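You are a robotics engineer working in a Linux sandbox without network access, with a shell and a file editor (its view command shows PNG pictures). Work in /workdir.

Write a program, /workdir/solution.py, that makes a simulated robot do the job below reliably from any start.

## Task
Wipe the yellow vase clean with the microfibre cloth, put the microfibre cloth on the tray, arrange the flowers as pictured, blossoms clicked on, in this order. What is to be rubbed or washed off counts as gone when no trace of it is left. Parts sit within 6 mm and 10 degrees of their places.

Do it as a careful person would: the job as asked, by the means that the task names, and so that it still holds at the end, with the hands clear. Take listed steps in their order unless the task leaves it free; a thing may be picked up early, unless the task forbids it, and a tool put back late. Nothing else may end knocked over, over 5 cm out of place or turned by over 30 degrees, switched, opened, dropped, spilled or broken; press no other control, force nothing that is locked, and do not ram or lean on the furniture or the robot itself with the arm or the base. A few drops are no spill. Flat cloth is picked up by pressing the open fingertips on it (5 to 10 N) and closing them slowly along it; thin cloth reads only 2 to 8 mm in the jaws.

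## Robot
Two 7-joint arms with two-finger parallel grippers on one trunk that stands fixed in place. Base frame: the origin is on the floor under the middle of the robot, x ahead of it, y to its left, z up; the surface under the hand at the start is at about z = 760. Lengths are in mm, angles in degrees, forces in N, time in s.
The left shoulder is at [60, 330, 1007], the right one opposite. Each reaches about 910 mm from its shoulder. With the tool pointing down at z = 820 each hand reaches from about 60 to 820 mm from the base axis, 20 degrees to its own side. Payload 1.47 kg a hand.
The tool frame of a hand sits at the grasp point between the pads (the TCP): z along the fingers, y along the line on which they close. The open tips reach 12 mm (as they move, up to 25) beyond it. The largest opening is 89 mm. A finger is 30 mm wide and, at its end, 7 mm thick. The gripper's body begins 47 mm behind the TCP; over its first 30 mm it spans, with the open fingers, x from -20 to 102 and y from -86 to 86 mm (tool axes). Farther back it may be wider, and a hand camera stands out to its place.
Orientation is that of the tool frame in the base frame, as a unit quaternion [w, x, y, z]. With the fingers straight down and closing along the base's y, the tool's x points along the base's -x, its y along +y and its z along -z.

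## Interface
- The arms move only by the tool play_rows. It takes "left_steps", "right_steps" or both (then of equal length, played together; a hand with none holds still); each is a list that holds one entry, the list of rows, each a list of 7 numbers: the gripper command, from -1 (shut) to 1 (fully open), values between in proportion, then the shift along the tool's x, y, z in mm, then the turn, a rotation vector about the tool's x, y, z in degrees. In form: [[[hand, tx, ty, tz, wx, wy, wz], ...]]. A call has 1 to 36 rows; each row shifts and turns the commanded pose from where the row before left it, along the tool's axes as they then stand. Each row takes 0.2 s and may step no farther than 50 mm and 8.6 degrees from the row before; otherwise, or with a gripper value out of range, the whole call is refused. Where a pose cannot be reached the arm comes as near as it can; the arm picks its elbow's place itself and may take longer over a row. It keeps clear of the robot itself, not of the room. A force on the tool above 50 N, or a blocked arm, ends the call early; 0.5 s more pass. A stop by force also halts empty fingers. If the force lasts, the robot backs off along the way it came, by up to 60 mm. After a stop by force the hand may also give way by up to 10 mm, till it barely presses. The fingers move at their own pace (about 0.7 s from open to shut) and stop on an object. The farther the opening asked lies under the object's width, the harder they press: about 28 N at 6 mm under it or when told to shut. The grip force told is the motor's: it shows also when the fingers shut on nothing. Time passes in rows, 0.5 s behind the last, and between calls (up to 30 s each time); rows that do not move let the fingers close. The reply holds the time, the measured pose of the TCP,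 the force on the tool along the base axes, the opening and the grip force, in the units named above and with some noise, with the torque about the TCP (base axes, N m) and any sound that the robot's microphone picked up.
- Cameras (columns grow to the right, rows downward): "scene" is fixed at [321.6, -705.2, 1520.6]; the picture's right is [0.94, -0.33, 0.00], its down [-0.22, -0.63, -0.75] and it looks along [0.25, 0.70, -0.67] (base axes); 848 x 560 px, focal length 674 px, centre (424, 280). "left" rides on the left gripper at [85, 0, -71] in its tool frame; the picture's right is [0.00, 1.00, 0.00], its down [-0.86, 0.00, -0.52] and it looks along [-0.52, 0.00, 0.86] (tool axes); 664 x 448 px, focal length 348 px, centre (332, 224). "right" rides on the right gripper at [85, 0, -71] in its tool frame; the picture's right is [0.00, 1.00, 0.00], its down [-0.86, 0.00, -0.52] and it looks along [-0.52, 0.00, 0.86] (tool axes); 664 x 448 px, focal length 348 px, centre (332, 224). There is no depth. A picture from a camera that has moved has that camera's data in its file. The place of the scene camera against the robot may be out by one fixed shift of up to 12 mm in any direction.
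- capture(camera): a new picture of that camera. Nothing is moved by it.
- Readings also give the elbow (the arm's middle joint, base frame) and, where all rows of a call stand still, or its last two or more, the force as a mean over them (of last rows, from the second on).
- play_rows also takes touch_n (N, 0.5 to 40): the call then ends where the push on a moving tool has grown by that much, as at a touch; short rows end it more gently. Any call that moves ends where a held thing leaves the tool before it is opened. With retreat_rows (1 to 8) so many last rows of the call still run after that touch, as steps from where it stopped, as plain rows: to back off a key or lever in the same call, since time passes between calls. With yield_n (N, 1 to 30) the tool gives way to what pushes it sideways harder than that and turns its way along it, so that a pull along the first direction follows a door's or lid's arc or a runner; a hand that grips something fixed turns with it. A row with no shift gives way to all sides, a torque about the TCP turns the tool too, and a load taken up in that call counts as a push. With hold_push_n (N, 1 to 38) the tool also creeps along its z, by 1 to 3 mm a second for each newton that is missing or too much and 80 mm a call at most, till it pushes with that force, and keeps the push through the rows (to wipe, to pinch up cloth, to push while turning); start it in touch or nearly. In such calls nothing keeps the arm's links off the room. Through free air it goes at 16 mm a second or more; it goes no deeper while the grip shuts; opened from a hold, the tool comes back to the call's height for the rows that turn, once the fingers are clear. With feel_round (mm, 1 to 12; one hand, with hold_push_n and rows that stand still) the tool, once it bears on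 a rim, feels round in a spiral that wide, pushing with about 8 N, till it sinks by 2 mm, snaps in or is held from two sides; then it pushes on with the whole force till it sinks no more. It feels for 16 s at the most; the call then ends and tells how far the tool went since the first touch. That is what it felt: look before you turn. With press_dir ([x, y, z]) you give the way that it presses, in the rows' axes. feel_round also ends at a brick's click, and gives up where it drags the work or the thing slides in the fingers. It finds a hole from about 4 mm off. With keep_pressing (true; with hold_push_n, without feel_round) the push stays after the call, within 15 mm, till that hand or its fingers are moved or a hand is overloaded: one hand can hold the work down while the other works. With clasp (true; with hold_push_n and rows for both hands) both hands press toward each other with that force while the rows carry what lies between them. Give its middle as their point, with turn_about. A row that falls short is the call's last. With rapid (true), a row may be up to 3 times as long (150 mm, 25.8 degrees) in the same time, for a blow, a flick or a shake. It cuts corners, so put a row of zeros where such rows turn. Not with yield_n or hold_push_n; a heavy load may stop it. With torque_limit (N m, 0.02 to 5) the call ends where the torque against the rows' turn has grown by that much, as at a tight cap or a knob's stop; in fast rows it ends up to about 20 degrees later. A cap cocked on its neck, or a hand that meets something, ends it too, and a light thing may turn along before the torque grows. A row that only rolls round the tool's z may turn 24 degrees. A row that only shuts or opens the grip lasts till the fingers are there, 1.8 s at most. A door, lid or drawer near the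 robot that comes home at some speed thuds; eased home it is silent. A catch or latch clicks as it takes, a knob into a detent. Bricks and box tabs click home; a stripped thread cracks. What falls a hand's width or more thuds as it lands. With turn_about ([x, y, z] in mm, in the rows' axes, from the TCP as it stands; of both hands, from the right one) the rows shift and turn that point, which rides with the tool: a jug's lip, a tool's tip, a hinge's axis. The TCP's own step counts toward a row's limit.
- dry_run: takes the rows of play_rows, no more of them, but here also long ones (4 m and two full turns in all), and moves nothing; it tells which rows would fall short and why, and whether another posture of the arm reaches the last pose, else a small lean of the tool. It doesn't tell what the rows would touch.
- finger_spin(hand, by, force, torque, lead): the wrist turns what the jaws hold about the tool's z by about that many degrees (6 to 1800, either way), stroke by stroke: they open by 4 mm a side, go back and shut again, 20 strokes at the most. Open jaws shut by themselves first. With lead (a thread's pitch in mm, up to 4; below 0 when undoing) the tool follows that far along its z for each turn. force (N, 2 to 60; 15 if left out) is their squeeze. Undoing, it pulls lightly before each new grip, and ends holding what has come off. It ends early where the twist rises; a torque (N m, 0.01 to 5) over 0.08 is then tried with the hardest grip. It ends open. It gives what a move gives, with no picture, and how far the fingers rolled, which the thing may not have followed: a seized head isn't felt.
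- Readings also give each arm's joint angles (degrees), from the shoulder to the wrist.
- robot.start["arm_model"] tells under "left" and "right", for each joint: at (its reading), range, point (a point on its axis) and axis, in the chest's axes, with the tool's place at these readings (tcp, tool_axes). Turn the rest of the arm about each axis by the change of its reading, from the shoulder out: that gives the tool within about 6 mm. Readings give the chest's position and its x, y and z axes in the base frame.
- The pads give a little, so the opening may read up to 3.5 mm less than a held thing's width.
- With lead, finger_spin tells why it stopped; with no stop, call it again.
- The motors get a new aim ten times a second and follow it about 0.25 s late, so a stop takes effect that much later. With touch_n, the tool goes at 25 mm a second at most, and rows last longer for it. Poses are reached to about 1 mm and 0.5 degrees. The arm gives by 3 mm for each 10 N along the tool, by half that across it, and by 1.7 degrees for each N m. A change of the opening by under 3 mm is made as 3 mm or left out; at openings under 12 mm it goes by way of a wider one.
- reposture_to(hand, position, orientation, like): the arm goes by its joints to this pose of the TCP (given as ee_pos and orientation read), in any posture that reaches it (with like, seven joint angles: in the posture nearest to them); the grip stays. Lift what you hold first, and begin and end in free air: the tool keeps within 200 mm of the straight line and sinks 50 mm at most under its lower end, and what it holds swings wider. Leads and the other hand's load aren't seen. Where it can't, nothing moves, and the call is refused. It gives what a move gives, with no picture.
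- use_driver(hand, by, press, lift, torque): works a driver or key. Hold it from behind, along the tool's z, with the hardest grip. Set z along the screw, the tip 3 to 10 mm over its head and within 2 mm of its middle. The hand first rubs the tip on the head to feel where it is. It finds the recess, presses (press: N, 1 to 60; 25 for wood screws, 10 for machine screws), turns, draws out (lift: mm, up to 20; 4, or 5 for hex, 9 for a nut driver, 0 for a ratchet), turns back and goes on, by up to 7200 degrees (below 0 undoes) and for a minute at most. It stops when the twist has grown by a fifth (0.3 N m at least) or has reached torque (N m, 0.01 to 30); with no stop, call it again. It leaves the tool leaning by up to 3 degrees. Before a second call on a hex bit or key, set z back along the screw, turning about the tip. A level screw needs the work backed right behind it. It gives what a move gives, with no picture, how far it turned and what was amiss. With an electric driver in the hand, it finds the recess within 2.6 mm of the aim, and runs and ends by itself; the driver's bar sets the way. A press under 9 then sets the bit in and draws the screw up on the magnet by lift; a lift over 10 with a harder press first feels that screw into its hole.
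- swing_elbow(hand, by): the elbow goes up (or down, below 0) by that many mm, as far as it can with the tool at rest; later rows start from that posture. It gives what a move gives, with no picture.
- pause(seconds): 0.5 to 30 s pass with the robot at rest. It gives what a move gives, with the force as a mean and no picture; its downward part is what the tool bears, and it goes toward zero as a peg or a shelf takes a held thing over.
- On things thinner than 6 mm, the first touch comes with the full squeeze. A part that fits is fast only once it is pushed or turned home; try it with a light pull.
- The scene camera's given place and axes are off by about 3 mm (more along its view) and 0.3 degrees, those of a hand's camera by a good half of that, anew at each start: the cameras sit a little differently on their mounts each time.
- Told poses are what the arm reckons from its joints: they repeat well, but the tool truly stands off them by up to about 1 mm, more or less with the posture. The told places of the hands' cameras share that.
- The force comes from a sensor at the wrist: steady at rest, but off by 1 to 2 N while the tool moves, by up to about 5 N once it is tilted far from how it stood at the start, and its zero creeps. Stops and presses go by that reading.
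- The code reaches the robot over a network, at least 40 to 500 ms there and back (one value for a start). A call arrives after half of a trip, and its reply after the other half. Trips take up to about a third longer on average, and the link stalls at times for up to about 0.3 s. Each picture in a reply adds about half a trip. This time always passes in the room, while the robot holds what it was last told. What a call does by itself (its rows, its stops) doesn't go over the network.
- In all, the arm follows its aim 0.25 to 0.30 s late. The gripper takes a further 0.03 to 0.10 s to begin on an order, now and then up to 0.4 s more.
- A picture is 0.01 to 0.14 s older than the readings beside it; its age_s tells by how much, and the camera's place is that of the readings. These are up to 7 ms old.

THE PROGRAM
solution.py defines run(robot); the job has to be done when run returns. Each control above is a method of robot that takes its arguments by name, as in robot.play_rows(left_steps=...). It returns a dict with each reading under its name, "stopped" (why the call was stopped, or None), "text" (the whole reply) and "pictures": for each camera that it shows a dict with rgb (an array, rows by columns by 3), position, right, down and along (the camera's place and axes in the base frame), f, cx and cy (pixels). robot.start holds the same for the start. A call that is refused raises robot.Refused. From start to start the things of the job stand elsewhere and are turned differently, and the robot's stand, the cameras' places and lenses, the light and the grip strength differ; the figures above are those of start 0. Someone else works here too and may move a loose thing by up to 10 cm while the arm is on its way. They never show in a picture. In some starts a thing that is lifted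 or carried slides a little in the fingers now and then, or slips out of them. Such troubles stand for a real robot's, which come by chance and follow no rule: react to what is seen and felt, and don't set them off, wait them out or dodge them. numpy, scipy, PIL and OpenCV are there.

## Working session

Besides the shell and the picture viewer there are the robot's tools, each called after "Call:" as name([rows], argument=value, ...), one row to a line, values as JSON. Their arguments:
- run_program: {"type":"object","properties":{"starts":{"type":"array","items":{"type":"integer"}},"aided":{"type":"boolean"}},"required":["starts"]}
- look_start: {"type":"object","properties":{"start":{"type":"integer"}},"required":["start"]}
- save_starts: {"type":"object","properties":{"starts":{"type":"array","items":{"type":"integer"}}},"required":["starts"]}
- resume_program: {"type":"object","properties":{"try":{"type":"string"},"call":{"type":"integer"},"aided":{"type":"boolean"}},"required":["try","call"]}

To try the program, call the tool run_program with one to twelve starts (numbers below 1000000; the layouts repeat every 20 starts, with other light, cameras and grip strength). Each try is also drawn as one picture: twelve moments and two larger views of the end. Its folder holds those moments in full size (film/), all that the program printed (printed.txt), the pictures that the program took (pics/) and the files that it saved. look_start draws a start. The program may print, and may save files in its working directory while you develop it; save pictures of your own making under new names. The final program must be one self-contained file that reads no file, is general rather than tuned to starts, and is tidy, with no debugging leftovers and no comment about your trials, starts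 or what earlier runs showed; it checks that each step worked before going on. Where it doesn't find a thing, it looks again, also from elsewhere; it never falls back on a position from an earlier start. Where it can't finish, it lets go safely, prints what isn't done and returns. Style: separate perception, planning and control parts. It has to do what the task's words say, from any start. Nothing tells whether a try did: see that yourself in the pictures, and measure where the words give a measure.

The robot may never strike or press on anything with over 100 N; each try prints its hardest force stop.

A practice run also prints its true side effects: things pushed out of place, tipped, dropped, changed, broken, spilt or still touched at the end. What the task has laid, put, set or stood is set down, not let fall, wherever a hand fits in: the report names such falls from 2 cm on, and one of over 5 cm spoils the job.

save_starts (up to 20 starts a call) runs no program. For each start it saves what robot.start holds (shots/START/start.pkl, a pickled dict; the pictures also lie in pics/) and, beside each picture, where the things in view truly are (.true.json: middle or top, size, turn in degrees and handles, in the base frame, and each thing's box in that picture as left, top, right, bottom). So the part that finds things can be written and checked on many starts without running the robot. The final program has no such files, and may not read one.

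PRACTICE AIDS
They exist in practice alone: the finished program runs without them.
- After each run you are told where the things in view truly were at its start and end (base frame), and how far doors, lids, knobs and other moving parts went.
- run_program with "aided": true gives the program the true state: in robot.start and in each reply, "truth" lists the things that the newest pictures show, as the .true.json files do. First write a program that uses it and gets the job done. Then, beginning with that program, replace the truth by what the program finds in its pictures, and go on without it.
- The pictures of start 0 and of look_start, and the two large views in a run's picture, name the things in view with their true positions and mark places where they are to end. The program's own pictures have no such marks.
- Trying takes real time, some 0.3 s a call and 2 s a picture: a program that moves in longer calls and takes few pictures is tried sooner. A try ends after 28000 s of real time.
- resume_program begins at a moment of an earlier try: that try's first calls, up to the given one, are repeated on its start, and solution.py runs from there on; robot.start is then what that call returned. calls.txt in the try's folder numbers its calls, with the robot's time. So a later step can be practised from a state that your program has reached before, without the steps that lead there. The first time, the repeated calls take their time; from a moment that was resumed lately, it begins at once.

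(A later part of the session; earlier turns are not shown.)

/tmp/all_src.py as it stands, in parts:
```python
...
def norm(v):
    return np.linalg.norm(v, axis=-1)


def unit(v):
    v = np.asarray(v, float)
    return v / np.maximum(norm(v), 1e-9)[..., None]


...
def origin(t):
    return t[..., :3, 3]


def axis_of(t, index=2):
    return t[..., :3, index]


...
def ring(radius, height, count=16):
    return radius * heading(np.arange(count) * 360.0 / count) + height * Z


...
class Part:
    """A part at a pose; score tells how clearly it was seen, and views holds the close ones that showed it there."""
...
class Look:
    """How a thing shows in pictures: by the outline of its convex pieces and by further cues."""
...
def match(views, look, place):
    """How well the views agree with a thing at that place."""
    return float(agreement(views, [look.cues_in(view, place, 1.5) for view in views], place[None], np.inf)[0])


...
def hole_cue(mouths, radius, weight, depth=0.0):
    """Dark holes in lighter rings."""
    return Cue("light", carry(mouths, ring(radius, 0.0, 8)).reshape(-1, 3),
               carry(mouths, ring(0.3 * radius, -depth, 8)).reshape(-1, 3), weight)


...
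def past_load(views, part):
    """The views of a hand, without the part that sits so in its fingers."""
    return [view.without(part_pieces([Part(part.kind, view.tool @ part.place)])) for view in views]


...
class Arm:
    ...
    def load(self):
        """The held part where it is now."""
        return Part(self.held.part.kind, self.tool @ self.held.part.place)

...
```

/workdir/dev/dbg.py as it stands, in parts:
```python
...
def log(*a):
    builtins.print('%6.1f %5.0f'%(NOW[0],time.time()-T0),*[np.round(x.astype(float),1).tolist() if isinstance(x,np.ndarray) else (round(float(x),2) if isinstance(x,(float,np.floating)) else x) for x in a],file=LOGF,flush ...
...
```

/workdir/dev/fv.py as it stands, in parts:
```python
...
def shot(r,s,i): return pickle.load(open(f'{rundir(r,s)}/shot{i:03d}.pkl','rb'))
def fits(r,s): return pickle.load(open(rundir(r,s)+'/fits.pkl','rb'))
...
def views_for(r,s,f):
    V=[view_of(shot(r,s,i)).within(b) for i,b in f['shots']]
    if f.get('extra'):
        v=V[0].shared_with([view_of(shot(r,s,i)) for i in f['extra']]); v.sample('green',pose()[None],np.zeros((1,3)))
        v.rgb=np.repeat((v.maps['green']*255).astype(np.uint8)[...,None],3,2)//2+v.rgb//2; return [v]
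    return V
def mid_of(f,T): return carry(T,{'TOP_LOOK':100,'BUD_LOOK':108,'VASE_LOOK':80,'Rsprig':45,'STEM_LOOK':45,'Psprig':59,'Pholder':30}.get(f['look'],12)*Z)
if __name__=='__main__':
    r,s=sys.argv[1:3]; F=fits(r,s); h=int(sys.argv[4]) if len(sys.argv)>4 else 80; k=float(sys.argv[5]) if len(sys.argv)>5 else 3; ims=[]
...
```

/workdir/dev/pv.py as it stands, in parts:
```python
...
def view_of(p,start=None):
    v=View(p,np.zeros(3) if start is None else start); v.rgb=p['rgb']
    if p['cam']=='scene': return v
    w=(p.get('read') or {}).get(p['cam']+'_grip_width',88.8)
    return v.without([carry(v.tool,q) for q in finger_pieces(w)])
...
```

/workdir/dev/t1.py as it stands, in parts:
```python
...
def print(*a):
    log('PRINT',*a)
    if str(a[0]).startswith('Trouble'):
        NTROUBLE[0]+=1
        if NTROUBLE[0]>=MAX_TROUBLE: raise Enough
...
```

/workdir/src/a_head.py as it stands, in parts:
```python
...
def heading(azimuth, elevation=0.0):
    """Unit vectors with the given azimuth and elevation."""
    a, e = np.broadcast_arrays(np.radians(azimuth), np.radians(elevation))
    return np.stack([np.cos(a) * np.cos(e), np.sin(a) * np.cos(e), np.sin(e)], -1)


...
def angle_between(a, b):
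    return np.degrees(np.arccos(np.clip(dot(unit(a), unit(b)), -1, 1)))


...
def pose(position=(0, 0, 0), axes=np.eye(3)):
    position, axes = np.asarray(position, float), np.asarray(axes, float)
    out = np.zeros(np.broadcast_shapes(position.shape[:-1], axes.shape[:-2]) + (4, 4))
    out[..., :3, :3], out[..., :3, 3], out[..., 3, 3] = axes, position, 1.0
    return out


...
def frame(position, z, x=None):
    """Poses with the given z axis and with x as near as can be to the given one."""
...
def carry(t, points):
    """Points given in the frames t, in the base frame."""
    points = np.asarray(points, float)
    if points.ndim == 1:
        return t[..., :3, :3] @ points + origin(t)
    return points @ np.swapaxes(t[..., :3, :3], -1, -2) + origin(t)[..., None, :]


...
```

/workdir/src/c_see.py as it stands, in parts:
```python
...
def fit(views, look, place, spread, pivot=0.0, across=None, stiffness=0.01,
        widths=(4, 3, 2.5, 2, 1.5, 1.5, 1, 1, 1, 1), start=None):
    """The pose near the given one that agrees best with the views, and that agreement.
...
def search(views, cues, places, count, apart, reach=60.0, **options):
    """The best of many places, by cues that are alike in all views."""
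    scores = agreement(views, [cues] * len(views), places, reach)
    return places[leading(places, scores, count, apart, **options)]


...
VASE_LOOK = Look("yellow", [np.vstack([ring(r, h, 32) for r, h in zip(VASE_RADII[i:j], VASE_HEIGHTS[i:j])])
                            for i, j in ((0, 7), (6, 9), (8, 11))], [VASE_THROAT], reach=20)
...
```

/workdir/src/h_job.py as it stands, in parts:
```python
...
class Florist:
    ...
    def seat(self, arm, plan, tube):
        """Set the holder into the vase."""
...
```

```bash
cd /workdir; cat > dev/x15.py <<'E'
from fv import *
import re
D=[]
for lg in sorted(glob.glob('/workdir/runs/02[1-4]_*/log.txt')):
    r,s=re.search(r'runs/(\d+)_start(\d+)',lg).groups(); L=open(lg).read()
    M=re.findall(r'fit(\d+) seat VASE_LOOK .* err \[(.*?)\]',L)
    H=re.findall(r'fit(\d+) seat Pholder',L)
    if not M or not H: continue
    F=fits(r,s); i,e=M[0]; f=F[int(i)]; truth=origin(f['after'])-np.array(e.split(),float)
    hp=F[int(i)-1]
    D.append(dict(r=r,s=s,shots=[{k:v for k,v in shot(r,s,j).items()} for j,b in f['shots']],before=f['before'],after=f['after'],truth=truth,holder=F[int(H[0])]['after'],held=hp['after'],n=len(M)))
pickle.dump(D,open('/workdir/v/seat.pkl','wb')); print(len(D))
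E
python dev/x15.py; grep -n "def past_load" -A8 src/c_see.py; grep -n "def find_held" -A32 src/c_see.py; python -c "
import json;print([t for t in json.load(open('/workdir/start0/pics/000_scene.true.json')) ] if 0 else '')" 2>/dev/null; grep -h -o "yellow vase[^;]*" runs/024_start515/printed.txt | head -2; grep -n "camera_offset" src/*.py
```

```text
32
575:def past_load(views, part):
576-    """The views of a hand, without the part that sits so in its fingers."""
577-    return [view.without(part_pieces([Part(part.kind, view.tool @ part.place)])) for view in views]
578-
579-
580-def find_held(views, part, grip):
581-    """The part as it sits in the fingers, from views of that hand."""
582-    views = [view.within(view.tool) for view in views]
583-    if part.kind == "sprig":  # its end stands free only if the green behind it is taken away
580:def find_held(views, part, grip):
581-    """The part as it sits in the fingers, from views of that hand."""
582-    views = [view.within(view.tool) for view in views]
583-    if part.kind == "sprig":  # its end stands free only if the green behind it is taken away
584-        views = [views[-1].shared_with(views[:-1])]
585-    return Part(part.kind, *track(views, HELD_LOOKS[part.kind], part.place, grip.slack, grip.heights[0], Y))
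586-
587-
588-def has_slid(before, after, part, limit=40):
589-    """Whether the held part shows at another place than in an earlier view of its hand, up to limit pixels off."""
590-    before = before.within(before.tool)
591-    own = before.without(part_pieces([part])).hidden > before.hidden
592-    if part.kind == "sprig":
593-        own &= before.map("green") > 0.5
594-    inner = np.s_[limit:-limit, limit:-limit]
595-    if own[inner].sum() < 50:
596-        return False
597-    scores = np.nan_to_num(cv2.matchTemplate(after.map("light"), before.map("light")[inner], cv2.TM_CCOEFF_NORMED,
598-                                             mask=own[inner].astype(np.uint8)), posinf=0.0)
599-    pixels = norm(np.subtract(np.unravel_index(scores.argmax(), scores.shape), limit))
600-    return scores.max() > scores[limit, limit] + 0.2 and pixels * before.project(part.middle())[1] > 1.5 * before.focal
601-
602-
603-def find_standing(views, place, ground):
604-    """A sprig that stands on the ground about so; from above, its leaves hide all but its bud."""
605-    sight = carry(place, BUD_TOP * Z) - views[-1].position
606-    start = shifted(place, sight * (ground.height(origin(place)) - origin(place)[2]) / sight[2])
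607-    return Part("sprig", *track(views, BUD_LOOK, start, (3, 3, 0, 1.5, 1.5, 0), BUD_TOP))
608-
609-
610-def find_planted(views, look, seat, least):
611-    """The pose of a sprig that stands in its seat, where it may lean; or None if it agrees less than asked."""
612-    place, score = track(views, look, seat, (0, 0, 1.5, 2.2, 2.2, 0), SPRIG_SINKS / 2)

src/f_arm.py:14:        self.camera_offset = origin(self.tool @ CAMERA_IN_TOOL) - robot.start["pictures"][side]["position"]
src/g_cell.py:52:        view = View(self.robot.capture(camera=arm.side)["pictures"][arm.side], arm.camera_offset)
```

```bash
cd /workdir; cat > dev/x16.py <<'E'
from fv import *
np.set_printoptions(suppress=True,precision=1,linewidth=200)
D=pickle.load(open('/workdir/v/seat.pkl','rb'))
for d in D:
    d['V']=past_load([view_of(p) for p in d['shots']],Part('holder',d['held']))
def test(name,look,spread=(3,3,0,0,0,0),verbose=False,**k):
    E=[];H=[];S=[]
    for d in D:
        p,s=fit(d['V'],look,d['before'],spread,**k)
        tool=d['V'][-1].tool; a=unit(-axis_of(tool,0)*(1,1,0)); R=np.array([a,np.cross(Z,a),Z])
        E.append(R@(origin(p)-d['truth'])); H.append(R@((origin(p)-origin(d['holder']))*(1,1,0))); S.append(s)
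        if verbose: print(d['r'],d['s'],E[-1],H[-1],'%.2f'%s,R@(origin(d['before'])-d['truth']))
    E=np.array(E);H=np.array(H)
    print(name,'truth',E.mean(0),E.std(0),'max %.1f'%norm(E[:,:2]).max(),'holder',H.mean(0)[:2],H.std(0)[:2],'max %.1f'%norm(H).max(),'score %.2f min %.2f'%(np.mean(S),min(S)),flush=True)
if __name__=='__main__':
    test('now',VASE_LOOK,verbose=True)
    test('nothroat',replace(VASE_LOOK,cues=[]))
    test('zfree',VASE_LOOK,(3,3,3,0,0,0))
    for h in (138,141,144):
      for r1,r2 in ((33,27),(32,24)):
        test(f'rim {h} {r1} {r2}',replace(VASE_LOOK,cues=[Cue('light',ring(r1,h,32),ring(r2,h,32),2.0)]))
E
python dev/x16.py
```

```text
021 134 [-1.1  0.1  0. ] [-0.5  0.3  0. ] 0.50 [1.2 0.6 0. ]
021 136 [-4.9 -1.5  0. ] [-0.6  0.8  0. ] 0.52 [-1.5 -1.1  0. ]
021 138 [-2.9  1.8  0. ] [-1.7 -0.5  0. ] 0.50 [-2.5 -1.5  0. ]
021 161 [-4.6 -0.6  0. ] [-0.   1.5  0. ] 0.49 [-1.5  2.7  0. ]
021 162 [-2.   1.8  0. ] [0.2 1.2 0. ] 0.53 [0.4 3.3 0. ]
021 163 [-1.   2.3  0. ] [-1.9  1.2  0. ] 0.52 [1.7 0.3 0. ]
021 169 [-3.2  1.2  0. ] [-1.   1.8  0. ] 0.51 [-1.3  1.2  0. ]
021 172 [-2.1  1.8  0. ] [-1.   1.7  0. ] 0.51 [0.  1.7 0. ]
022 1001 [-6.6  2.2  0. ] [-1.6 -1.4  0. ] 0.49 [ 0.  -1.7  0. ]
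022 1003 [-4.2 -0.8  0. ] [-1.4  0.1  0. ] 0.53 [-2.  -0.8  0. ]
022 1004 [-2.8  2.7  0. ] [1.5 1.8 0. ] 0.50 [1.6 1.4 0. ]
022 1006 [-2.8  0.6  0. ] [-0.8 -0.9  0. ] 0.52 [ 0.7 -1.2  0. ]
022 1007 [-3.  -0.3  0. ] [-2.1 -2.2  0. ] 0.54 [-0.3 -1.6  0. ]
022 1009 [-2.1  3.7  0. ] [-2.2 -1.3  0. ] 0.54 [0.2 2.2 0. ]
022 1011 [-2.7  0.4  0. ] [-1.3 -2.1  0. ] 0.57 [-3.   0.1  0. ]
022 1014 [-4.6  1.1  0. ] [-1.1 -1.7  0. ] 0.52 [ 2.6 -1.   0. ]
023 1000 [-6.1 -1.6  0. ] [-1.8 -0.1  0. ] 0.53 [-3.8 -0.8  0. ]
023 1002 [-0.8 -0.2  0. ] [-0.6  0.1  0. ] 0.50 [ 0.3 -2.4  0. ]
023 1010 [-2.9 -1.   0. ] [-0.1 -0.   0. ] 0.54 [ 0.8 -3.8  0. ]
023 1013 [-3.3  0.6  0. ] [-1.5 -2.2  0. ] 0.47 [-3.5  1.1  0. ]
023 1015 [-4.8  5.1  0. ] [-1.5  1.6  0. ] 0.49 [0.1 4.4 0. ]
023 1017 [-1.7  1.5  0. ] [-0.6 -1.7  0. ] 0.51 [-2.2 -2.8  0. ]
023 1019 [-1.3  0.4  0. ] [-1.7  0.2  0. ] 0.52 [ 0.5 -1.7  0. ]
023 1023 [-7.3  0.8  0. ] [-5.3 -1.6  0. ] 0.55 [-4.  -1.9  0. ]
023 1027 [-2.9  1.8  0. ] [-1.2  0.6  0. ] 0.52 [ 0.2 -3.4  0. ]
023 1029 [-4.7  0.   0. ] [-3.6 -2.   0. ] 0.52 [-1.2 -5.6  0. ]
024 110 [-4.5  0.3  0. ] [-0.2  0.3  0. ] 0.45 [0.3 1.6 0. ]
024 112 [-3.4  1.2  0. ] [-2.4  1.7  0. ] 0.52 [-1.4  3.1  0. ]
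024 113 [-3.2 -1.1  0. ] [ 0.5 -1.2  0. ] 0.44 [ 2.  -3.3  0. ]
024 505 [-5.5  0.4  0. ] [-1.4 -0.5  0. ] 0.53 [-0.8  2.6  0. ]
024 515 [-7.2  2.5  0. ] [-1.6  3.7  0. ] 0.49 [-3.3  2.   0. ]
024 517 [-2.4  1.   0. ] [-0.6  0.6  0. ] 0.48 [ 3.3 -0.1  0. ]
now truth [-3.5  0.9  0. ] [1.7 1.5 0. ] max 7.6 holder [-1.2 -0. ] [1.2 1.5] max 5.5 score 0.51 min 0.44
nothroat truth [-3.8  0.8  0. ] [1.8 1.6 0. ] max 7.7 holder [-1.5 -0.1] [1.1 1.4] max 5.6 score 0.38 min 0.29
zfree truth [-3.3  0.8 -0.5] [1.9 1.5 1.2] max 7.3 holder [-1.  -0.1] [1.4 1.6] max 5.5 score 0.52 min 0.46
rim 138 33 27 truth [-1.1  1.9  0. ] [1.6 2.2 0. ] max 6.8 holder [1.2 1. ] [1.2 2.2] max 6.5 score 0.51 min 0.45
rim 138 32 24 truth [-3.2  1.   0. ] [1.6 1.6 0. ] max 6.9 holder [-0.9  0.1] [1.1 1.5] max 5.0 score 0.59 min 0.51
rim 141 33 27 truth [-1.2  1.7  0. ] [1.8 1.9 0. ] max 6.6 holder [1.1 0.8] [1.2 1.9] max 5.5 score 0.50 min 0.44
rim 141 32 24 truth [-3.2  1.1  0. ] [1.7 1.5 0. ] max 7.2 holder [-0.9  0.2] [1.3 1.6] max 5.4 score 0.58 min 0.48
rim 144 33 27 truth [-1.5  1.4  0. ] [1.9 1.8 0. ] max 6.8 holder [0.8 0.5] [1.1 1.8] max 4.7 score 0.47 min 0.37
rim 144 32 24 truth [-3.3  1.1  0. ] [1.7 1.5 0. ] max 7.3 holder [-1.   0.2] [1.2 1.5] max 5.1 score 0.57 min 0.44
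```

```bash
cd /workdir; grep -E "find_held Pholder" runs/02[1-4]*/log.txt | cut -c6-190 | sed 's/\/log.txt//; s/find_held Pholder//'; grep -n "BY_TUBE\b" src/e_scene.py | head; grep -n "def track" -A22 src/c_see.py
```

```text
021_start134:  84.0   160   fit1  5@16 0.58 d [-1.3, -0.5, 1.1] [-0.0, -0.0, 1.1] err [-1.6  0.2  0. ] tilt 2/1
021_start136:  84.3   164   fit1  5@16 0.58 d [-0.6, -1.1, 0.5] [1.3, -1.3, 0.5] err [ 1.1  2.2 -0.5] tilt 2/1
021_start138:  85.2   178   fit1  5@16 0.61 d [-2.0, 0.3, 1.1] [-0.5, 0.2, 1.1] err [ 0.8 -1.1 -0.8] tilt 2/2
021_start161: 167.8   323   fit2  5@28 0.62 d [0.9, -1.9, 0.6] [0.7, -1.6, 0.6] err [2.8 2.4 3.8] tilt 0/1
021_start162:  85.0   161   fit1  5@16 0.59 d [-0.8, 0.3, -0.2] [1.3, 0.2, -0.2] err [ 0.3  0.4 -0.2] tilt 3/1
021_start163:  81.3   160   fit1  5@16 0.58 d [-1.3, 2.2, 2.0] [0.4, 1.8, 2.0] err [-2.3 -2.6 -1.5] tilt 2/1
021_start169:  85.8   178   fit1  5@16 0.57 d [0.1, -2.1, 0.5] [-0.5, -1.3, 0.5] err [0.6 0.5 1.6] tilt 1/2
021_start172:  69.5   131   fit1  5@16 0.60 d [-0.9, -0.2, 1.2] [0.6, -0.3, 1.2] err [-1.4 -0.3 -1.5] tilt 2/1
022_start1001: 284.3  1229   fit4  4@26 0.66 d [-2.6, 1.4, 0.7] [-2.5, 1.4, 0.7] err [ 2.9 -2.2  0.9] tilt 0/1
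022_start1003: 242.0  1055   fit4  5@27 0.62 d [2.9, -2.7, -0.2] [1.6, -2.1, -0.2] err [-2.3 -0.6  0.2] tilt 2/1
022_start1004: 361.7  1556   fit4  5@30 0.52 d [-1.8, 2.2, 0.3] [-2.0, 1.8, 0.3] err [-0.9 -0.2  0.7] tilt 1/3
022_start1006: 255.1  1164   fit4  5@27 0.64 d [-2.0, -1.1, 2.1] [-1.5, -1.1, 2.1] err [ 1.  -0.4 -0.1] tilt 1/1
022_start1007: 346.2  1740   fit5  5@39 0.59 d [-0.3, -1.3, -0.7] [1.3, -1.3, -0.7] err [-1.2 -0.1  0.9] tilt 2/0
022_start1009: 417.1  1394   fit4  5@45 0.61 d [-3.7, 1.2, 1.9] [0.0, 0.9, 2.1] err [-2.2 -2.9 -2. ] tilt 4/1
022_start1011: 241.4  1137   fit4  5@27 0.61 d [-0.9, -1.7, 0.9] [-1.4, -1.1, 0.9] err [ 0.5 -1.   0.5] tilt 1/1
022_start1014: 266.7  1178   fit4  5@27 0.56 d [-1.4, -2.1, -0.4] [-0.2, -2.1, -0.4] err [ 1.8 -0.8  3.6] tilt 2/1
023_start1000: 255.5  1304   fit4  5@27 0.64 d [-0.6, -0.1, 0.1] [-0.4, -0.1, 0.1] err [-0.1  1.6  1.4] tilt 0/1
023_start1002: 217.8  1163   fit4  5@27 0.60 d [-1.3, 0.2, 1.4] [0.6, 0.2, 1.4] err [-1.3  0.  -0.7] tilt 2/1
023_start1010: 247.9  1343   fit4  5@27 0.59 d [-0.8, 1.1, -0.9] [0.9, 0.8, -0.9] err [0.3 0.8 1.1] tilt 2/1
023_start1013: 243.2  1195   fit4  5@27 0.63 d [-0.9, 1.9, 2.9] [1.6, 1.3, 3.0] err [ 1.1 -0.6 -0.7] tilt 3/1
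023_start1015: 285.7  1229   fit4  5@36 0.54 d [2.3, 1.7, 0.6] [0.7, 1.9, 1.2] err [ 2.5 -1.3  1.9] tilt 2/1
023_start1017: 235.7  1107   fit4  5@27 0.63 d [-0.1, 1.6, 1.1] [-0.3, 1.7, 1.1] err [ 1.7 -1.1 -1. ] tilt 0/0
023_start1019: 229.1  1106   fit4  5@27 0.60 d [-1.5, 0.0, 0.7] [0.6, -0.1, 0.7] err [-2.7  0.5 -0.6] tilt 2/1
023_start1023: 276.8  1181   fit4  5@27 0.62 d [-0.6, 0.9, 0.1] [-0.4, 0.8, 0.1] err [ 1.6  1.7 -0.4] tilt 0/2
023_start1027: 252.2  1269   fit4  5@27 0.57 d [-0.0, 0.8, 0.3] [0.5, 0.8, 0.3] err [-1.5  0.  -0.6] tilt 1/1
023_start1029: 224.7  1099   fit4  5@27 0.61 d [-1.6, 2.3, 2.0] [0.1, 1.9, 2.0] err [-1.6 -1.6 -2. ] tilt 2/1
024_start110:  83.5   222   fit1  5@16 0.60 d [-1.0, 0.9, -0.5] [0.9, 0.4, -0.5] err [ 3.1 -0.3  5.1] tilt 2/1
024_start110:  99.3   284   fit3  5@21 0.63 d [-1.3, 0.5, -0.2] [0.0, 0.1, -0.1] err [ 2.8 -0.5  5. ] tilt 2/1
024_start110: 116.3   339   fit5  5@26 0.65 d [-1.6, 0.3, 0.2] [-0.2, 0.1, 0.3] err [ 2.8 -0.7  4.8] tilt 2/1
024_start110: 134.5   393   fit7  5@31 0.66 d [-0.7, 0.1, 0.3] [-0.2, -0.0, 0.3] err [ 2.4 -0.5  4.3] tilt 1/1
024_start112:  71.7   228   fit1  5@16 0.60 d [0.0, -0.2, 0.2] [0.2, -0.6, 0.2] err [-1.   1.7  0.7] tilt 0/1
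024_start113:  87.8   259   fit1  5@16 0.62 d [-0.1, 0.4, 1.8] [1.1, 0.4, 1.8] err [-1.   1.6  0.8] tilt 1/1
024_start505:  97.2   256   fit1  5@16 0.58 d [-1.3, -1.0, -0.7] [0.6, -1.0, -0.7] err [ 1.7 -0.1  1.5] tilt 2/1
024_start505: 118.0   321   fit3  5@21 0.59 d [-1.0, 0.2, 0.4] [-0.2, -0.1, 0.4] err [1.6 0.  0.7] tilt 1/0
024_start515:  83.0   257   fit1  5@16 0.55 d [-5.7, -0.8, 1.8] [1.1, -0.8, -0.1] err [ 1.  -0.1  0.2] tilt 8/1
024_start515:  97.6   318   fit3  5@21 0.54 d [2.1, -0.2, -1.0] [-0.1, -0.3, -0.5] err [0.9 1.2 0.7] tilt 3/13
024_start515: 111.8   371   fit5  5@26 0.49 d [1.7, 0.9, -0.6] [-0.7, 0.9, 0.1] err [-0.3 -0.5  0.3] tilt 3/14
024_start515: 126.0   424   fit7  5@31 0.44 d [1.6, -0.5, -1.1] [-0.0, -0.2, -0.6] err [-0.5 -0.2  0.7] tilt 2/13
024_start515: 139.3   464   fit9  5@36 0.48 d [10.7, 0.2, -4.5] [0.5, -0.4, 0.4] err [4.8 1.1 0.9] tilt 13/12
024_start515: 148.8   503   fit11  5@41 0.51 d [-0.5, 0.5, 0.2] [-0.4, 0.0, 0.2] err [ 4.5  0.8 -0.5] tilt 1/1
024_start517:  82.2   248   fit1  5@16 0.64 d [-0.8, 0.8, 1.1] [-0.4, 0.5, 1.1] err [-0.2 -0.7 -0. ] tilt 1/1
150:BY_TUBE = Grip("tube", "mount", 36, (9, 17), (50,), (9,), (2.5, 1.5, 1.5, 1, 4, 5))
162:GRIPS = {"holder": (BY_TUBE,), "pink": BLOSSOM_GRIPS, "white": BLOSSOM_GRIPS,
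218:    azimuths, leans = grid(np.arange(45, 360, 90) if grip is BY_TUBE else np.arange(0, 360, 18),
562:def track(views, look, place, spread, pivot, across=None):
563-    """The pose of a thing that was last known at that place, and its agreement; it may have slid far."""
564-    views = [view for view in views if view.frames(carry(place, pivot * Z), look.reach)]
565-    trials = np.random.default_rng(0).normal(size=(12000, 6)) * np.outer(np.linspace(0.3, 2.5, 12000), np.sign(spread))
566-    places = nudged(place, trials * spread, pivot, across)
567-    scores = agreement(views, [look.cues_in(view, place, 2.5) for view in views], places, np.inf)
568-    best = None
569-    for i in leading(places, scores - 0.03 * norm(trials), 4, 3, np.vstack(look.pieces)[::8]):
570-        found = fit(views, look, place, spread, pivot, across, 0.007, (2.5, 2, 2, 1.5, 1.5, 1, 1, 1, 1, 1), trials[i])
571-        best = found if best is None or found[1] > best[1] + 0.02 else best
572-    return best
573-
574-
575-def past_load(views, part):
576-    """The views of a hand, without the part that sits so in its fingers."""
577-    return [view.without(part_pieces([Part(part.kind, view.tool @ part.place)])) for view in views]
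578-
579-
580-def find_held(views, part, grip):
581-    """The part as it sits in the fingers, from views of that hand."""
582-    views = [view.within(view.tool) for view in views]
583-    if part.kind == "sprig":  # its end stands free only if the green behind it is taken away
584-        views = [views[-1].shared_with(views[:-1])]
```

```bash
cd /workdir; python dev/fv.py 024 515 1l,3l,9l,11l 150 2.4
```

```text
(no output)
```

View /workdir/v/m.png

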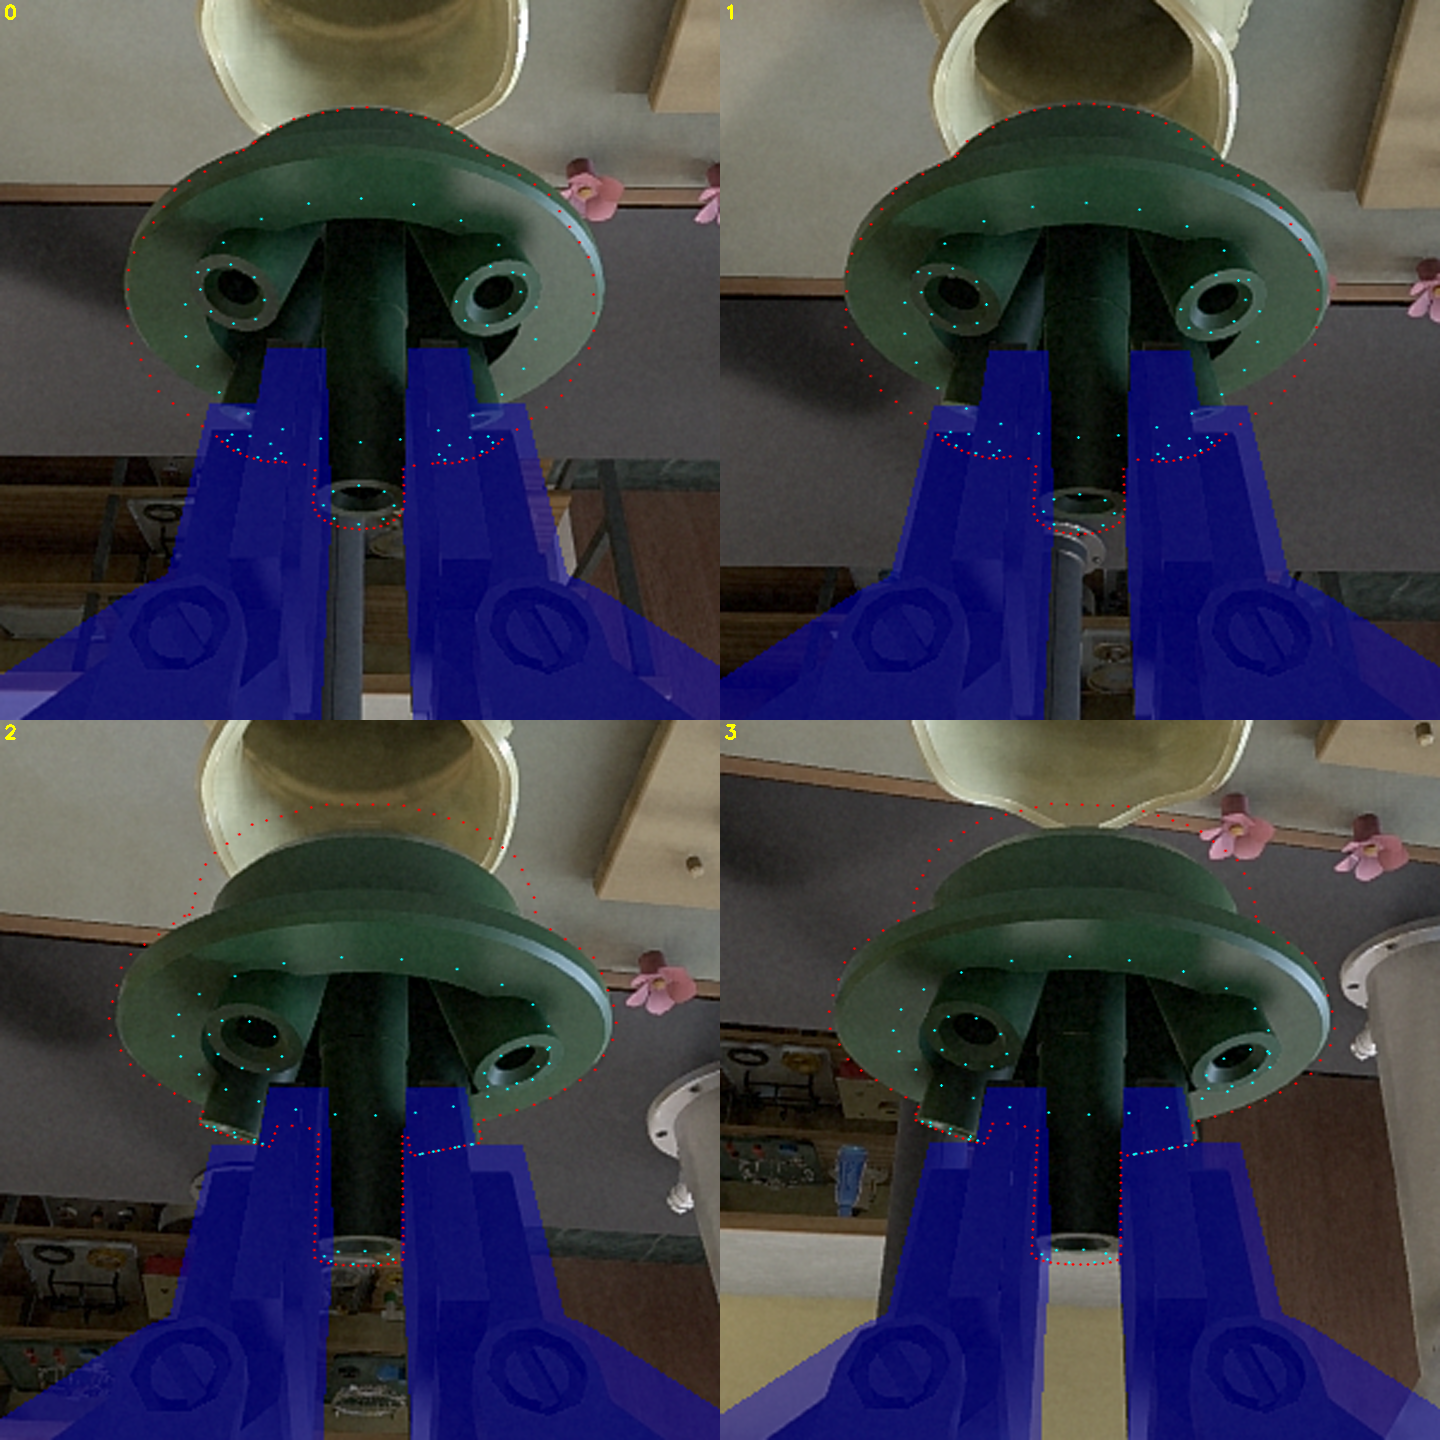

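```bash
cd /workdir; cat > dev/x17.py <<'E'
from fv import *
import re
from scipy.optimize import minimize
np.set_printoptions(suppress=True,precision=2,linewidth=200)
S=[]
for lg in sorted(glob.glob('/workdir/runs/02[3-4]_*/log.txt')):
    r,s=re.search(r'runs/(\d+)_start(\d+)',lg).groups(); L=open(lg).read(); F=fits(r,s)
    for pat in (r'fit(\d+) find_held Pholder',r'relocate -> fit(\d+) holder'):
        m=re.findall(pat,L)
        if m:
            f=F[int(m[-1])]; V=views_for(r,s,f)
            S.append([r,s,pat[:8],V[-1:] if 'held' in pat else V[-3:],f['after']])
def look(p):
    r0,h0,r1,rd,hd0,hd1,rm,hm,el,hc,rt=p
    M=frame(np.vstack([hc*Z,ring(rm,hm,4)]),np.vstack([Z,heading(np.arange(4)*90.0,el)]))
    return Look("green",[rod(rd,hd0,hd1),np.vstack([ring(r0,h0,24),ring(r1,hd0,24)]),*carry(M,rod(rt,-25,0))],[hole_cue(M,4.8,1.0,1.5),Cue("light",ring(28.5,hd1,24),ring(24.5,hd1,24),0.3)],reach=20)
p=np.array([26,0,27,38,21,25,25.5,33.7,70,56,6.2],float)
def score(p): l=look(p); return np.mean([match(d[3],l,d[4]) for d in S])
def refit(p):
    l=look(p)
    for d in S:
        if 'reloc' in d[2]: d[4]=fit(d[3],l,d[4],(1,1,0.5,0,0,2),25,widths=(2,1.5,1.5,1,1))[0]
        else: d[4]=fit(d[3],l,d[4],(1,1,1,1,2,2),30,Y,widths=(2,1.5,1.5,1,1))[0]
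print(len(S))
for it in range(5):
    refit(p)
    for i in (0,2,3,4,5,6,7,8,9,10):
        st=0.5*(3 if i==8 else 1)*(0.5 if it>2 else 1)
        c=[p+st*k*np.eye(11)[i] for k in (-2,-1,0,1,2)]; sc=[score(q) for q in c]; p=c[int(np.argmax(sc))]
    print(it,p,'%.4f'%max(sc),flush=True)
for d in S:
    if 'reloc' not in d[2]: print(d[0],d[1],'%.1f'%angle_between(axis_of(d[3][-1].tool@d[4]) if 0 else axis_of(np.array(views_for(d[0],d[1],dict(shots=[(0,pose())]))[0].tool)),Z) if 0 else '', '%.2f'%match(d[3],look(p),d[4]))
E
time python dev/x17.py; grep -n "def ring" -A5 src/a_head.py
```

```text
32
0 [25.   0.  26.  38.  21.5 24.5 25.5 33.7 71.5 55.5  5.2] 0.6072
1 [24.5  0.  26.5 38.  21.5 24.5 25.5 33.7 73.  55.5  4.2] 0.6170
2 [24.5  0.  27.  38.  21.5 24.5 25.5 33.7 73.  55.5  3.2] 0.6207
3 [24.5   0.   26.75 38.   21.5  24.5  25.75 33.7  73.   55.5   3.2 ] 0.6236
4 [24.5   0.   27.25 38.   21.5  24.5  25.75 33.7  73.   55.5   3.2 ] 0.6248
023 1000  0.54
023 1002  0.52
023 1010  0.50
023 1013  0.55
023 1015  0.48
023 1017  0.54
023 1019  0.51
023 1023  0.52
023 1027  0.50
023 1029  0.53
024 110  0.54
024 112  0.51
024 113  0.54
024 505  0.50
024 515  0.40
024 517  0.54
143:def ring(radius, height, count=16):
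144-    return radius * heading(np.arange(count) * 360.0 / count) + height * Z
145-
146-
real	0m30.160s
user	0m29.419s
sys	0m0.341s
```

```bash
cd /workdir; grep -E "relocate|find_held|touch ->|near|PRINT|SEAT|feel_in" runs/024_start110/log.txt | awk '$1<420' | cut -c1-170; python - <<'E'
import pickle,glob
for i in (16,34,40):
    p=pickle.load(open(f'/workdir/runs/024_start110/shot{i:03d}.pkl','rb'))
    print(p.keys()); print([ (t['name'],t.get('centre'),t.get('tilt')) for t in (p.get('truth') or []) if 'holder' in t['name'] or 'vase' in t['name']])
E
```

```text
  64.7   156   relocate -> fit0 holder 0.75 [ 408. -251.  792.] err [ 2.8 -1.4  4.4] tilt 1/0
  70.4   169   touch -> False 0.53 
  75.6   187 SEAT None r  c0.3 [502, 139, 948] t0 
  83.5   222   fit1 find_held Pholder 5@16 0.60 d [-1.0, 0.9, -0.5] [0.9, 0.4, -0.5] err [ 3.1 -0.3  5.1] tilt 2/1
  88.7   241   touch -> True 11.31 
  88.7   241 PRINT Trouble: the holder catches on the vase's rim.
  91.2   250 SEAT None r  c0.0 [507, 142, 948] t2 
  99.3   284   fit3 find_held Pholder 5@21 0.63 d [-1.3, 0.5, -0.2] [0.0, 0.1, -0.1] err [ 2.8 -0.5  5. ] tilt 2/1
 105.3   299   touch -> True 11.33 
 105.3   299 PRINT Trouble: the holder catches on the vase's rim.
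 108.6   308 SEAT None r  c0.0 [507, 142, 948] t4 
 116.3   339   fit5 find_held Pholder 5@26 0.65 d [-1.6, 0.3, 0.2] [-0.2, 0.1, 0.3] err [ 2.8 -0.7  4.8] tilt 2/1
 122.5   357   touch -> True 11.04 
 122.5   357 PRINT Trouble: the holder catches on the vase's rim.
 125.9   366 SEAT None r  c0.0 [507, 142, 948] t5 
 134.5   393   fit7 find_held Pholder 5@31 0.66 d [-0.7, 0.1, 0.3] [-0.2, -0.0, 0.3] err [ 2.4 -0.5  4.3] tilt 1/1
 140.0   404   touch -> True 10.82 
 157.2   451   relocate -> fit10 sprig 0.61 [328.  19. 775.] err [-0.   1.9  3.5] tilt 81/81
 163.0   462   touch -> False 0.83 
 190.9   540   touch -> False 0.56 
 212.2   603   fit13 find_held STEM_LOOK 5@47 0.58 d [0.5, -1.1, 0.4] [1.1, 0.3, 0.4] err [ 0.1  0.2 -4.1] tilt 1/1
 212.2   604   fit14 near Pholder 5@47 0.65 d [-2.7, -2.0, -1.8] [-2.7, -2.0, -1.8] err [ 0.7 -3.   2.5] tilt 0/0
 220.5   628   touch -> True 5.92 
 220.5   628   feel_in -> -6.35
 248.6   678   relocate -> fit16 sprig 0.67 [ 303. -131.  777.] err [3.3 2.  4.3] tilt 79/79
 254.4   687   touch -> False 0.43 
 281.9   773   touch -> False 1.19 
 303.2   823   fit19 find_held STEM_LOOK 5@65 0.55 d [-3.3, 0.6, 1.1] [2.9, 0.4, 1.3] err [-0.  -2.9 -4.6] tilt 23/21
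 303.2   824   fit20 near Pholder 5@65 0.47 d [1.1, 2.0, -1.6] [1.1, 2.0, -1.6] err [1.7 0.  0.9] tilt 0/0
 310.7   840   touch -> True 6.1 
 310.7   840   feel_in -> -6.18
 337.3   882   relocate -> fit22 sprig 0.70 [ 588. -183.  789.] err [ 1.7 -2.3  3.8] tilt 79/79
 343.1   893   touch -> False 1.24 
 371.3   958   touch -> False 0.35 
 390.5  1002   fit25 find_held STEM_LOOK 5@83 0.63 d [-1.4, -0.8, 0.6] [0.7, -0.2, 0.6] err [ 0.4 -2.6 -4.8] tilt 19/20
 390.5  1003   fit26 near Pholder 5@83 0.69 d [-0.6, -2.1, -1.0] [-0.6, -2.1, -1.0] err [ 1.2 -2.1 -0.2] tilt 0/0
 397.7  1018   touch -> True 8.66 
 397.7  1018   feel_in -> -3.68
 419.6  1061   relocate -> fit28 sprig 0.65 [ 593. -128.  785.] err [ 2.9 -1.2  4.7] tilt 74/73
dict_keys(['position', 'right', 'down', 'along', 'f', 'cx', 'cy', 'age_s', 'rgb', 'truth', 'cam', 'read'])
[('yellow vase', [502.0, 141.0, 832.0], 0), ('stem holder', [499.0, 139.0, 975.0], 1)]
dict_keys(['position', 'right', 'down', 'along', 'f', 'cx', 'cy', 'age_s', 'rgb', 'truth', 'cam', 'read'])
[('yellow vase', [502.0, 141.0, 832.0], 0), ('stem holder', [503.0, 142.0, 910.0], 0)]
dict_keys(['position', 'right', 'down', 'along', 'f', 'cx', 'cy', 'age_s', 'rgb', 'truth', 'cam', 'read'])
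[('yellow vase', [502.0, 141.0, 832.0], 0), ('stem holder', [503.0, 142.0, 910.0], 0)]
```

```bash
cd /workdir; cat > dev/x18.py <<'E'
from fv import *
import re
np.set_printoptions(suppress=True,precision=1,linewidth=200)
for lg in sorted(glob.glob('/workdir/runs/02[1-4]_*/log.txt')):
    r,s=re.search(r'runs/(\d+)_start(\d+)',lg).groups(); L=open(lg).read(); F=fits(r,s); E={'left':[],'right':[]}; O={}
    for i,e in re.findall(r'fit(\d+) (?:find_held [PH]\w+ .*?|holder|pink|white).*?err \[(.*?)\]',L):
        f=F[int(i)]; p=shot(r,s,f['shots'][-1][0]); e=np.array(e.split(),float)
        if norm(e)<12: E[p['cam']].append(e)
        if p['cam'] not in O:
            rd=p['read']; c=p['cam']
            if c+'_ee_pos' in rd:
                T=pose(rd[c+'_ee_pos'],Rotation.from_quat(np.roll(rd[c+'_orientation'],-1)).as_matrix()); O[c]=(origin(T@CAMERA_IN_TOOL)-p['position'],p['f'])
    print(r,s,*[f"{c[0]} n{len(E[c])} err {np.median(E[c],0)} off {O[c][0]} f {O[c][1]:.0f} |" for c in E if len(E[c]) and c in O])
E
python dev/x18.py; sed -n 1,60p src/f_arm.py; cat dev/dbg.py | head -40
```

```text
021 134 l n11 err [-0.9  0.2  1. ] off [ 1.   0.8 -0.7] f 348 | r n5 err [ 2.1 -1.5  2.5] off [-1.  -0.9  0.4] f 348 |
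021 136 l n12 err [2.5 0.8 0.8] off [-1.  -1.1 -0.4] f 348 |
021 138 l n6 err [0.3 2.2 0.8] off [-0.3 -0.9 -0.8] f 348 | r n8 err [ 1.2 -1.3  0.6] off [0.4 1.4 0.5] f 348 |
021 161 l n16 err [1.8 1.  2.8] off [-0.6 -1.4 -0.4] f 348 | r n1 err [-0.5 -4.3  1.4] off [0.2 1.9 2. ] f 348 |
021 162 l n15 err [0.8 0.8 1. ] off [-0.4 -0.6 -0.3] f 348 | r n2 err [-1.   2.6  1.4] off [1.  0.2 0.2] f 348 |
021 163 r n2 err [-2.8 -1.4 -0.7] off [-0.8  0.8  0.3] f 348 |
021 169 l n8 err [1.9 1.4 1.5] off [-0.4  0.   0.1] f 348 | r n12 err [ 0.5 -0.6  1.1] off [ 0.6 -0.6  0.3] f 348 |
021 172 l n8 err [-0.6  1.2  0.3] off [-0.2  0.9 -0.4] f 348 | r n7 err [-0.7 -0.3  0.7] off [0.3 0.2 0.1] f 348 |
022 1001 l n10 err [-1.8 -0.1  1.6] off [ 1.  -0.6 -0.6] f 348 | r n8 err [-0.2 -1.1  1.1] off [-1.   0.2  0.4] f 348 |
022 1003 r n2 err [-1.9 -0.4  0.1] off [1.1 0.8 0.4] f 348 |
022 1004 l n12 err [0.9 1.  1.9] off [-0.6 -0.6 -0.6] f 348 | r n4 err [-0.4 -0.8  2. ] off [0.1 0.6 0. ] f 348 |
022 1006 l n8 err [-1.2  1.1  2.8] off [ 0.9 -0.7 -0.8] f 348 | r n6 err [1.2 0.1 0.9] off [-0.8  0.6  0.2] f 348 |
022 1007 l n2 err [-0.8 -0.4  0.6] off [ 1.2  0.8 -0. ] f 348 | r n2 err [-1.  -0.4  0.6] off [-0.6 -0.5  0.2] f 348 |
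022 1009 l n2 err [-2.5 -1.9 -0.8] off [-0.4  0.5 -0.6] f 348 |
022 1011 l n12 err [ 0.1 -1.3  1. ] off [-0.6  0.8 -0.4] f 348 | r n2 err [-0.2  4.5  0.8] off [ 0.7 -1.   0.7] f 348 |
022 1014 l n10 err [ 0.3 -2.2  2.8] off [ 0.4  0.6 -0.3] f 348 | r n4 err [-0.3  1.1  0.2] off [ 0.2 -1.5  0.7] f 348 |
023 1000 l n12 err [0.1 0.8 1. ] off [ 0.9 -1.1 -0.8] f 348 | r n9 err [ 0.  -0.8  0.9] off [-0.7  0.8  0.7] f 348 |
023 1002 l n14 err [0.3 1.3 0. ] off [ 1.2 -0.4 -0.5] f 348 | r n2 err [-0.7  1.8  0.9] off [-1.2  0.7  0.5] f 348 |
023 1010 l n15 err [0.2 1.1 1. ] off [ 0.4 -0.9 -0.4] f 348 | r n2 err [-2.   1.2  1.4] off [-0.9  0.9  0.4] f 348 |
023 1013 r n2 err [ 0.  -0.7  0.8] off [ 1.  -0.   0.5] f 348 |
023 1015 l n11 err [2.  0.  1.9] off [ 0.9  1.3 -0.4] f 348 | r n2 err [-0.  -0.6  2.7] off [-0.4 -0.7  0.5] f 348 |
023 1017 l n13 err [-1.3  0.4  0.3] off [-1.  -1.1 -0.4] f 348 | r n10 err [ 1.8 -0.5  1. ] off [0.5 1.1 0.5] f 348 |
023 1019 l n12 err [-1.1  0.6  0.6] off [-1.1 -0.3 -0.2] f 348 |
023 1023 l n9 err [ 0.4 -0.5  1. ] off [0.3 1.2 0.1] f 348 | r n20 err [1.6 0.2 0.5] off [ 0.6 -1.6  0.6] f 348 |
023 1027 l n8 err [-1.8  0.   0.5] off [ 1.   1.  -0.1] f 348 | r n5 err [0.1 0.4 1.6] off [-0.4 -0.9  0.6] f 348 |
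023 1029 l n8 err [-1.1  0.   0.5] off [ 0.2 -0.8 -0.2] f 348 | r n6 err [-0.1 -0.8  1.1] off [-0.2  0.8  0.3] f 348 |
024 110 r n5 err [ 2.8 -0.5  4.8] off [-0.5  1.4  0.4] f 348 |
024 112 l n6 err [-1.4 -0.8 -0.2] off [ 1.4 -0.4 -0.6] f 348 | r n8 err [-0.5 -0.4  1.1] off [-1.1  0.2  0.6] f 348 |
024 113 l n4 err [-1.2 -0.2  1.2] off [-0.4  1.  -0.1] f 348 | r n10 err [-1.  -0.7  0.9] off [ 0.4 -1.3  0.3] f 348 |
024 505 l n3 err [ 1.7 -0.1  0.7] off [ 0.5 -1.2 -0.2] f 348 |
024 515 l n15 err [1.9 0.5 0.7] off [-0.5  0.7  0.5] f 348 | r n10 err [1.2 0.4 1. ] off [ 0.8 -1.1  0.5] f 348 |
024 517 l n9 err [-0.9  0.1  0.7] off [-0.2 -1.  -1.2] f 348 | r n20 err [ 0.9 -0.7  0.8] off [-0.3  1.1  0.5] f 348 |
# =============================================================================
# Control: one arm
# =============================================================================
class Arm:
    """Moves one arm and keeps its readings."""

    def __init__(self, robot, side):
        self.robot, self.side = robot, side
        self.kinematics = Kinematics(robot.start, side)
        self.partner, self.held, self.parked = None, None, False
        self.command, self.heard = 1.0, ""
        self._read(robot.start)
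        self.aim = self.refuge = self.tool  # the commanded pose, and the last one in free air
        self.camera_offset = origin(self.tool @ CAMERA_IN_TOOL) - robot.start["pictures"][side]["position"]

    def _read(self, reply):
        w, x, y, z = reply[f"{self.side}_orientation"]
        self.tool = pose(reply[f"{self.side}_ee_pos"], Rotation.from_quat([x, y, z, w]).as_matrix())
        self.joints = np.array(reply[f"{self.side}_joint angles"], float)
        self.opening = float(reply[f"{self.side}_grip_width"])
        self.heard += str(reply.get("heard") or "")
        self.stopped = reply.get("stopped")
        if self.stopped:  # after a stop, the rows of both hands go on from where they stand
            self.aim, self.partner.aim = self.tool, self.partner.tool
        if self.held and self.opening < EMPTY:
            kind, self.held = self.held.part.kind, None
            raise Lost(f"the {NAMES[kind]} has slipped out of the {self.side} hand")

    def hand(self):
        return self.held.hand() if self.held else hand_balls(self.opening)

    def obstacles(self):
        return self.kinematics.obstacles(self.joints, self.hand())

    def load(self):
        """The held part where it is now."""
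        return Part(self.held.part.kind, self.tool @ self.held.part.place)

    def play(self, rows, **options):
        """Play the rows; tells whether they ran to their end."""
        for i in range(0, len(rows), 36):
            steps = [[float(value) for value in row] for row in rows[i:i + 36]]
            try:
                self._read(self.robot.play_rows(**{f"{self.side}_steps": [steps]}, **options))
            except self.robot.Refused as refusal:
                self.aim = self.tool
                raise Trouble(f"a move of the {self.side} hand was refused: {refusal}") from refusal
            if self.stopped:
                return False
        return True

    def move(self, *goals, step=45.0, opening=None, **options):
        """Go through the tool poses in straight lines; tells whether nothing stopped the hand."""
        if opening is not None:
            self.command = min(1.0, 2 * opening / FULL_OPENING - 1)
        rows = []
        for goal in goals:
            count = max(norm(origin(goal) - origin(self.aim)) / step, norm(turn_between(self.aim, goal)) / 8.4)
            way = blend(self.aim, goal, max(1, math.ceil(count)))
            rows += [[self.command, *origin(inverse(a) @ b), *turn_between(a, b)] for a, b in zip(way, way[1:])]
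import pickle,time,builtins
LOGF=open('log.txt','a'); T0=time.time(); NOW=[0.0]; NSHOT=[0]
def log(*a):
    builtins.print('%6.1f %5.0f'%(NOW[0],time.time()-T0),*[np.round(x.astype(float),1).tolist() if isinstance(x,np.ndarray) else (round(float(x),2) if isinstance(x,(float,np.floating)) else x) for x in a],file=LOGF,flush=True)
class Spy:
    def __init__(s,r): s.r=r; s.start=r.start; s.Refused=r.Refused; s.n=0; s.truth=r.start.get('truth'); s.last={}
    def __getattr__(s,name):
        def call(**kw):
            try: rep=getattr(s.r,name)(**kw)
            except s.Refused as e:
                log('   #REFUSED',name,str(e)); raise
            s.n+=1; NOW[0]=rep.get('time_s',NOW[0])
            if rep.get('truth'): s.truth=rep['truth']
            if name=='capture':
                p=dict(rep['pictures'][kw['camera']]); p['truth']=rep.get('truth'); p['cam']=kw['camera']; p['read']=dict(s.last)
                pickle.dump(p,open('shot%03d.pkl'%NSHOT[0],'wb')); log('   #%d shot'%s.n,NSHOT[0],kw['camera']); NSHOT[0]+=1
            else:
                s.last.update({k:v for k,v in rep.items() if k.startswith(('left','right'))})
                side=kw.get('hand') or ('left' if 'left_steps' in kw else 'right')
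                g=lambda k:rep.get(side+'_'+k)
                log('   #%d'%s.n,name[:4],side[0],g('ee_pos'),'F',g('wrist_force'),'w',g('grip_width'),'q',[round(x) for x in g('joint angles')],{k:v for k,v in kw.items() if k in('touch_n','hold_push_n')} or '',rep.get('heard') or '',(rep.get('stopped') or '')[:90])
            return rep
        return call
def things(robot,name): return [t for t in (robot.truth or []) if name in t['name']]
```

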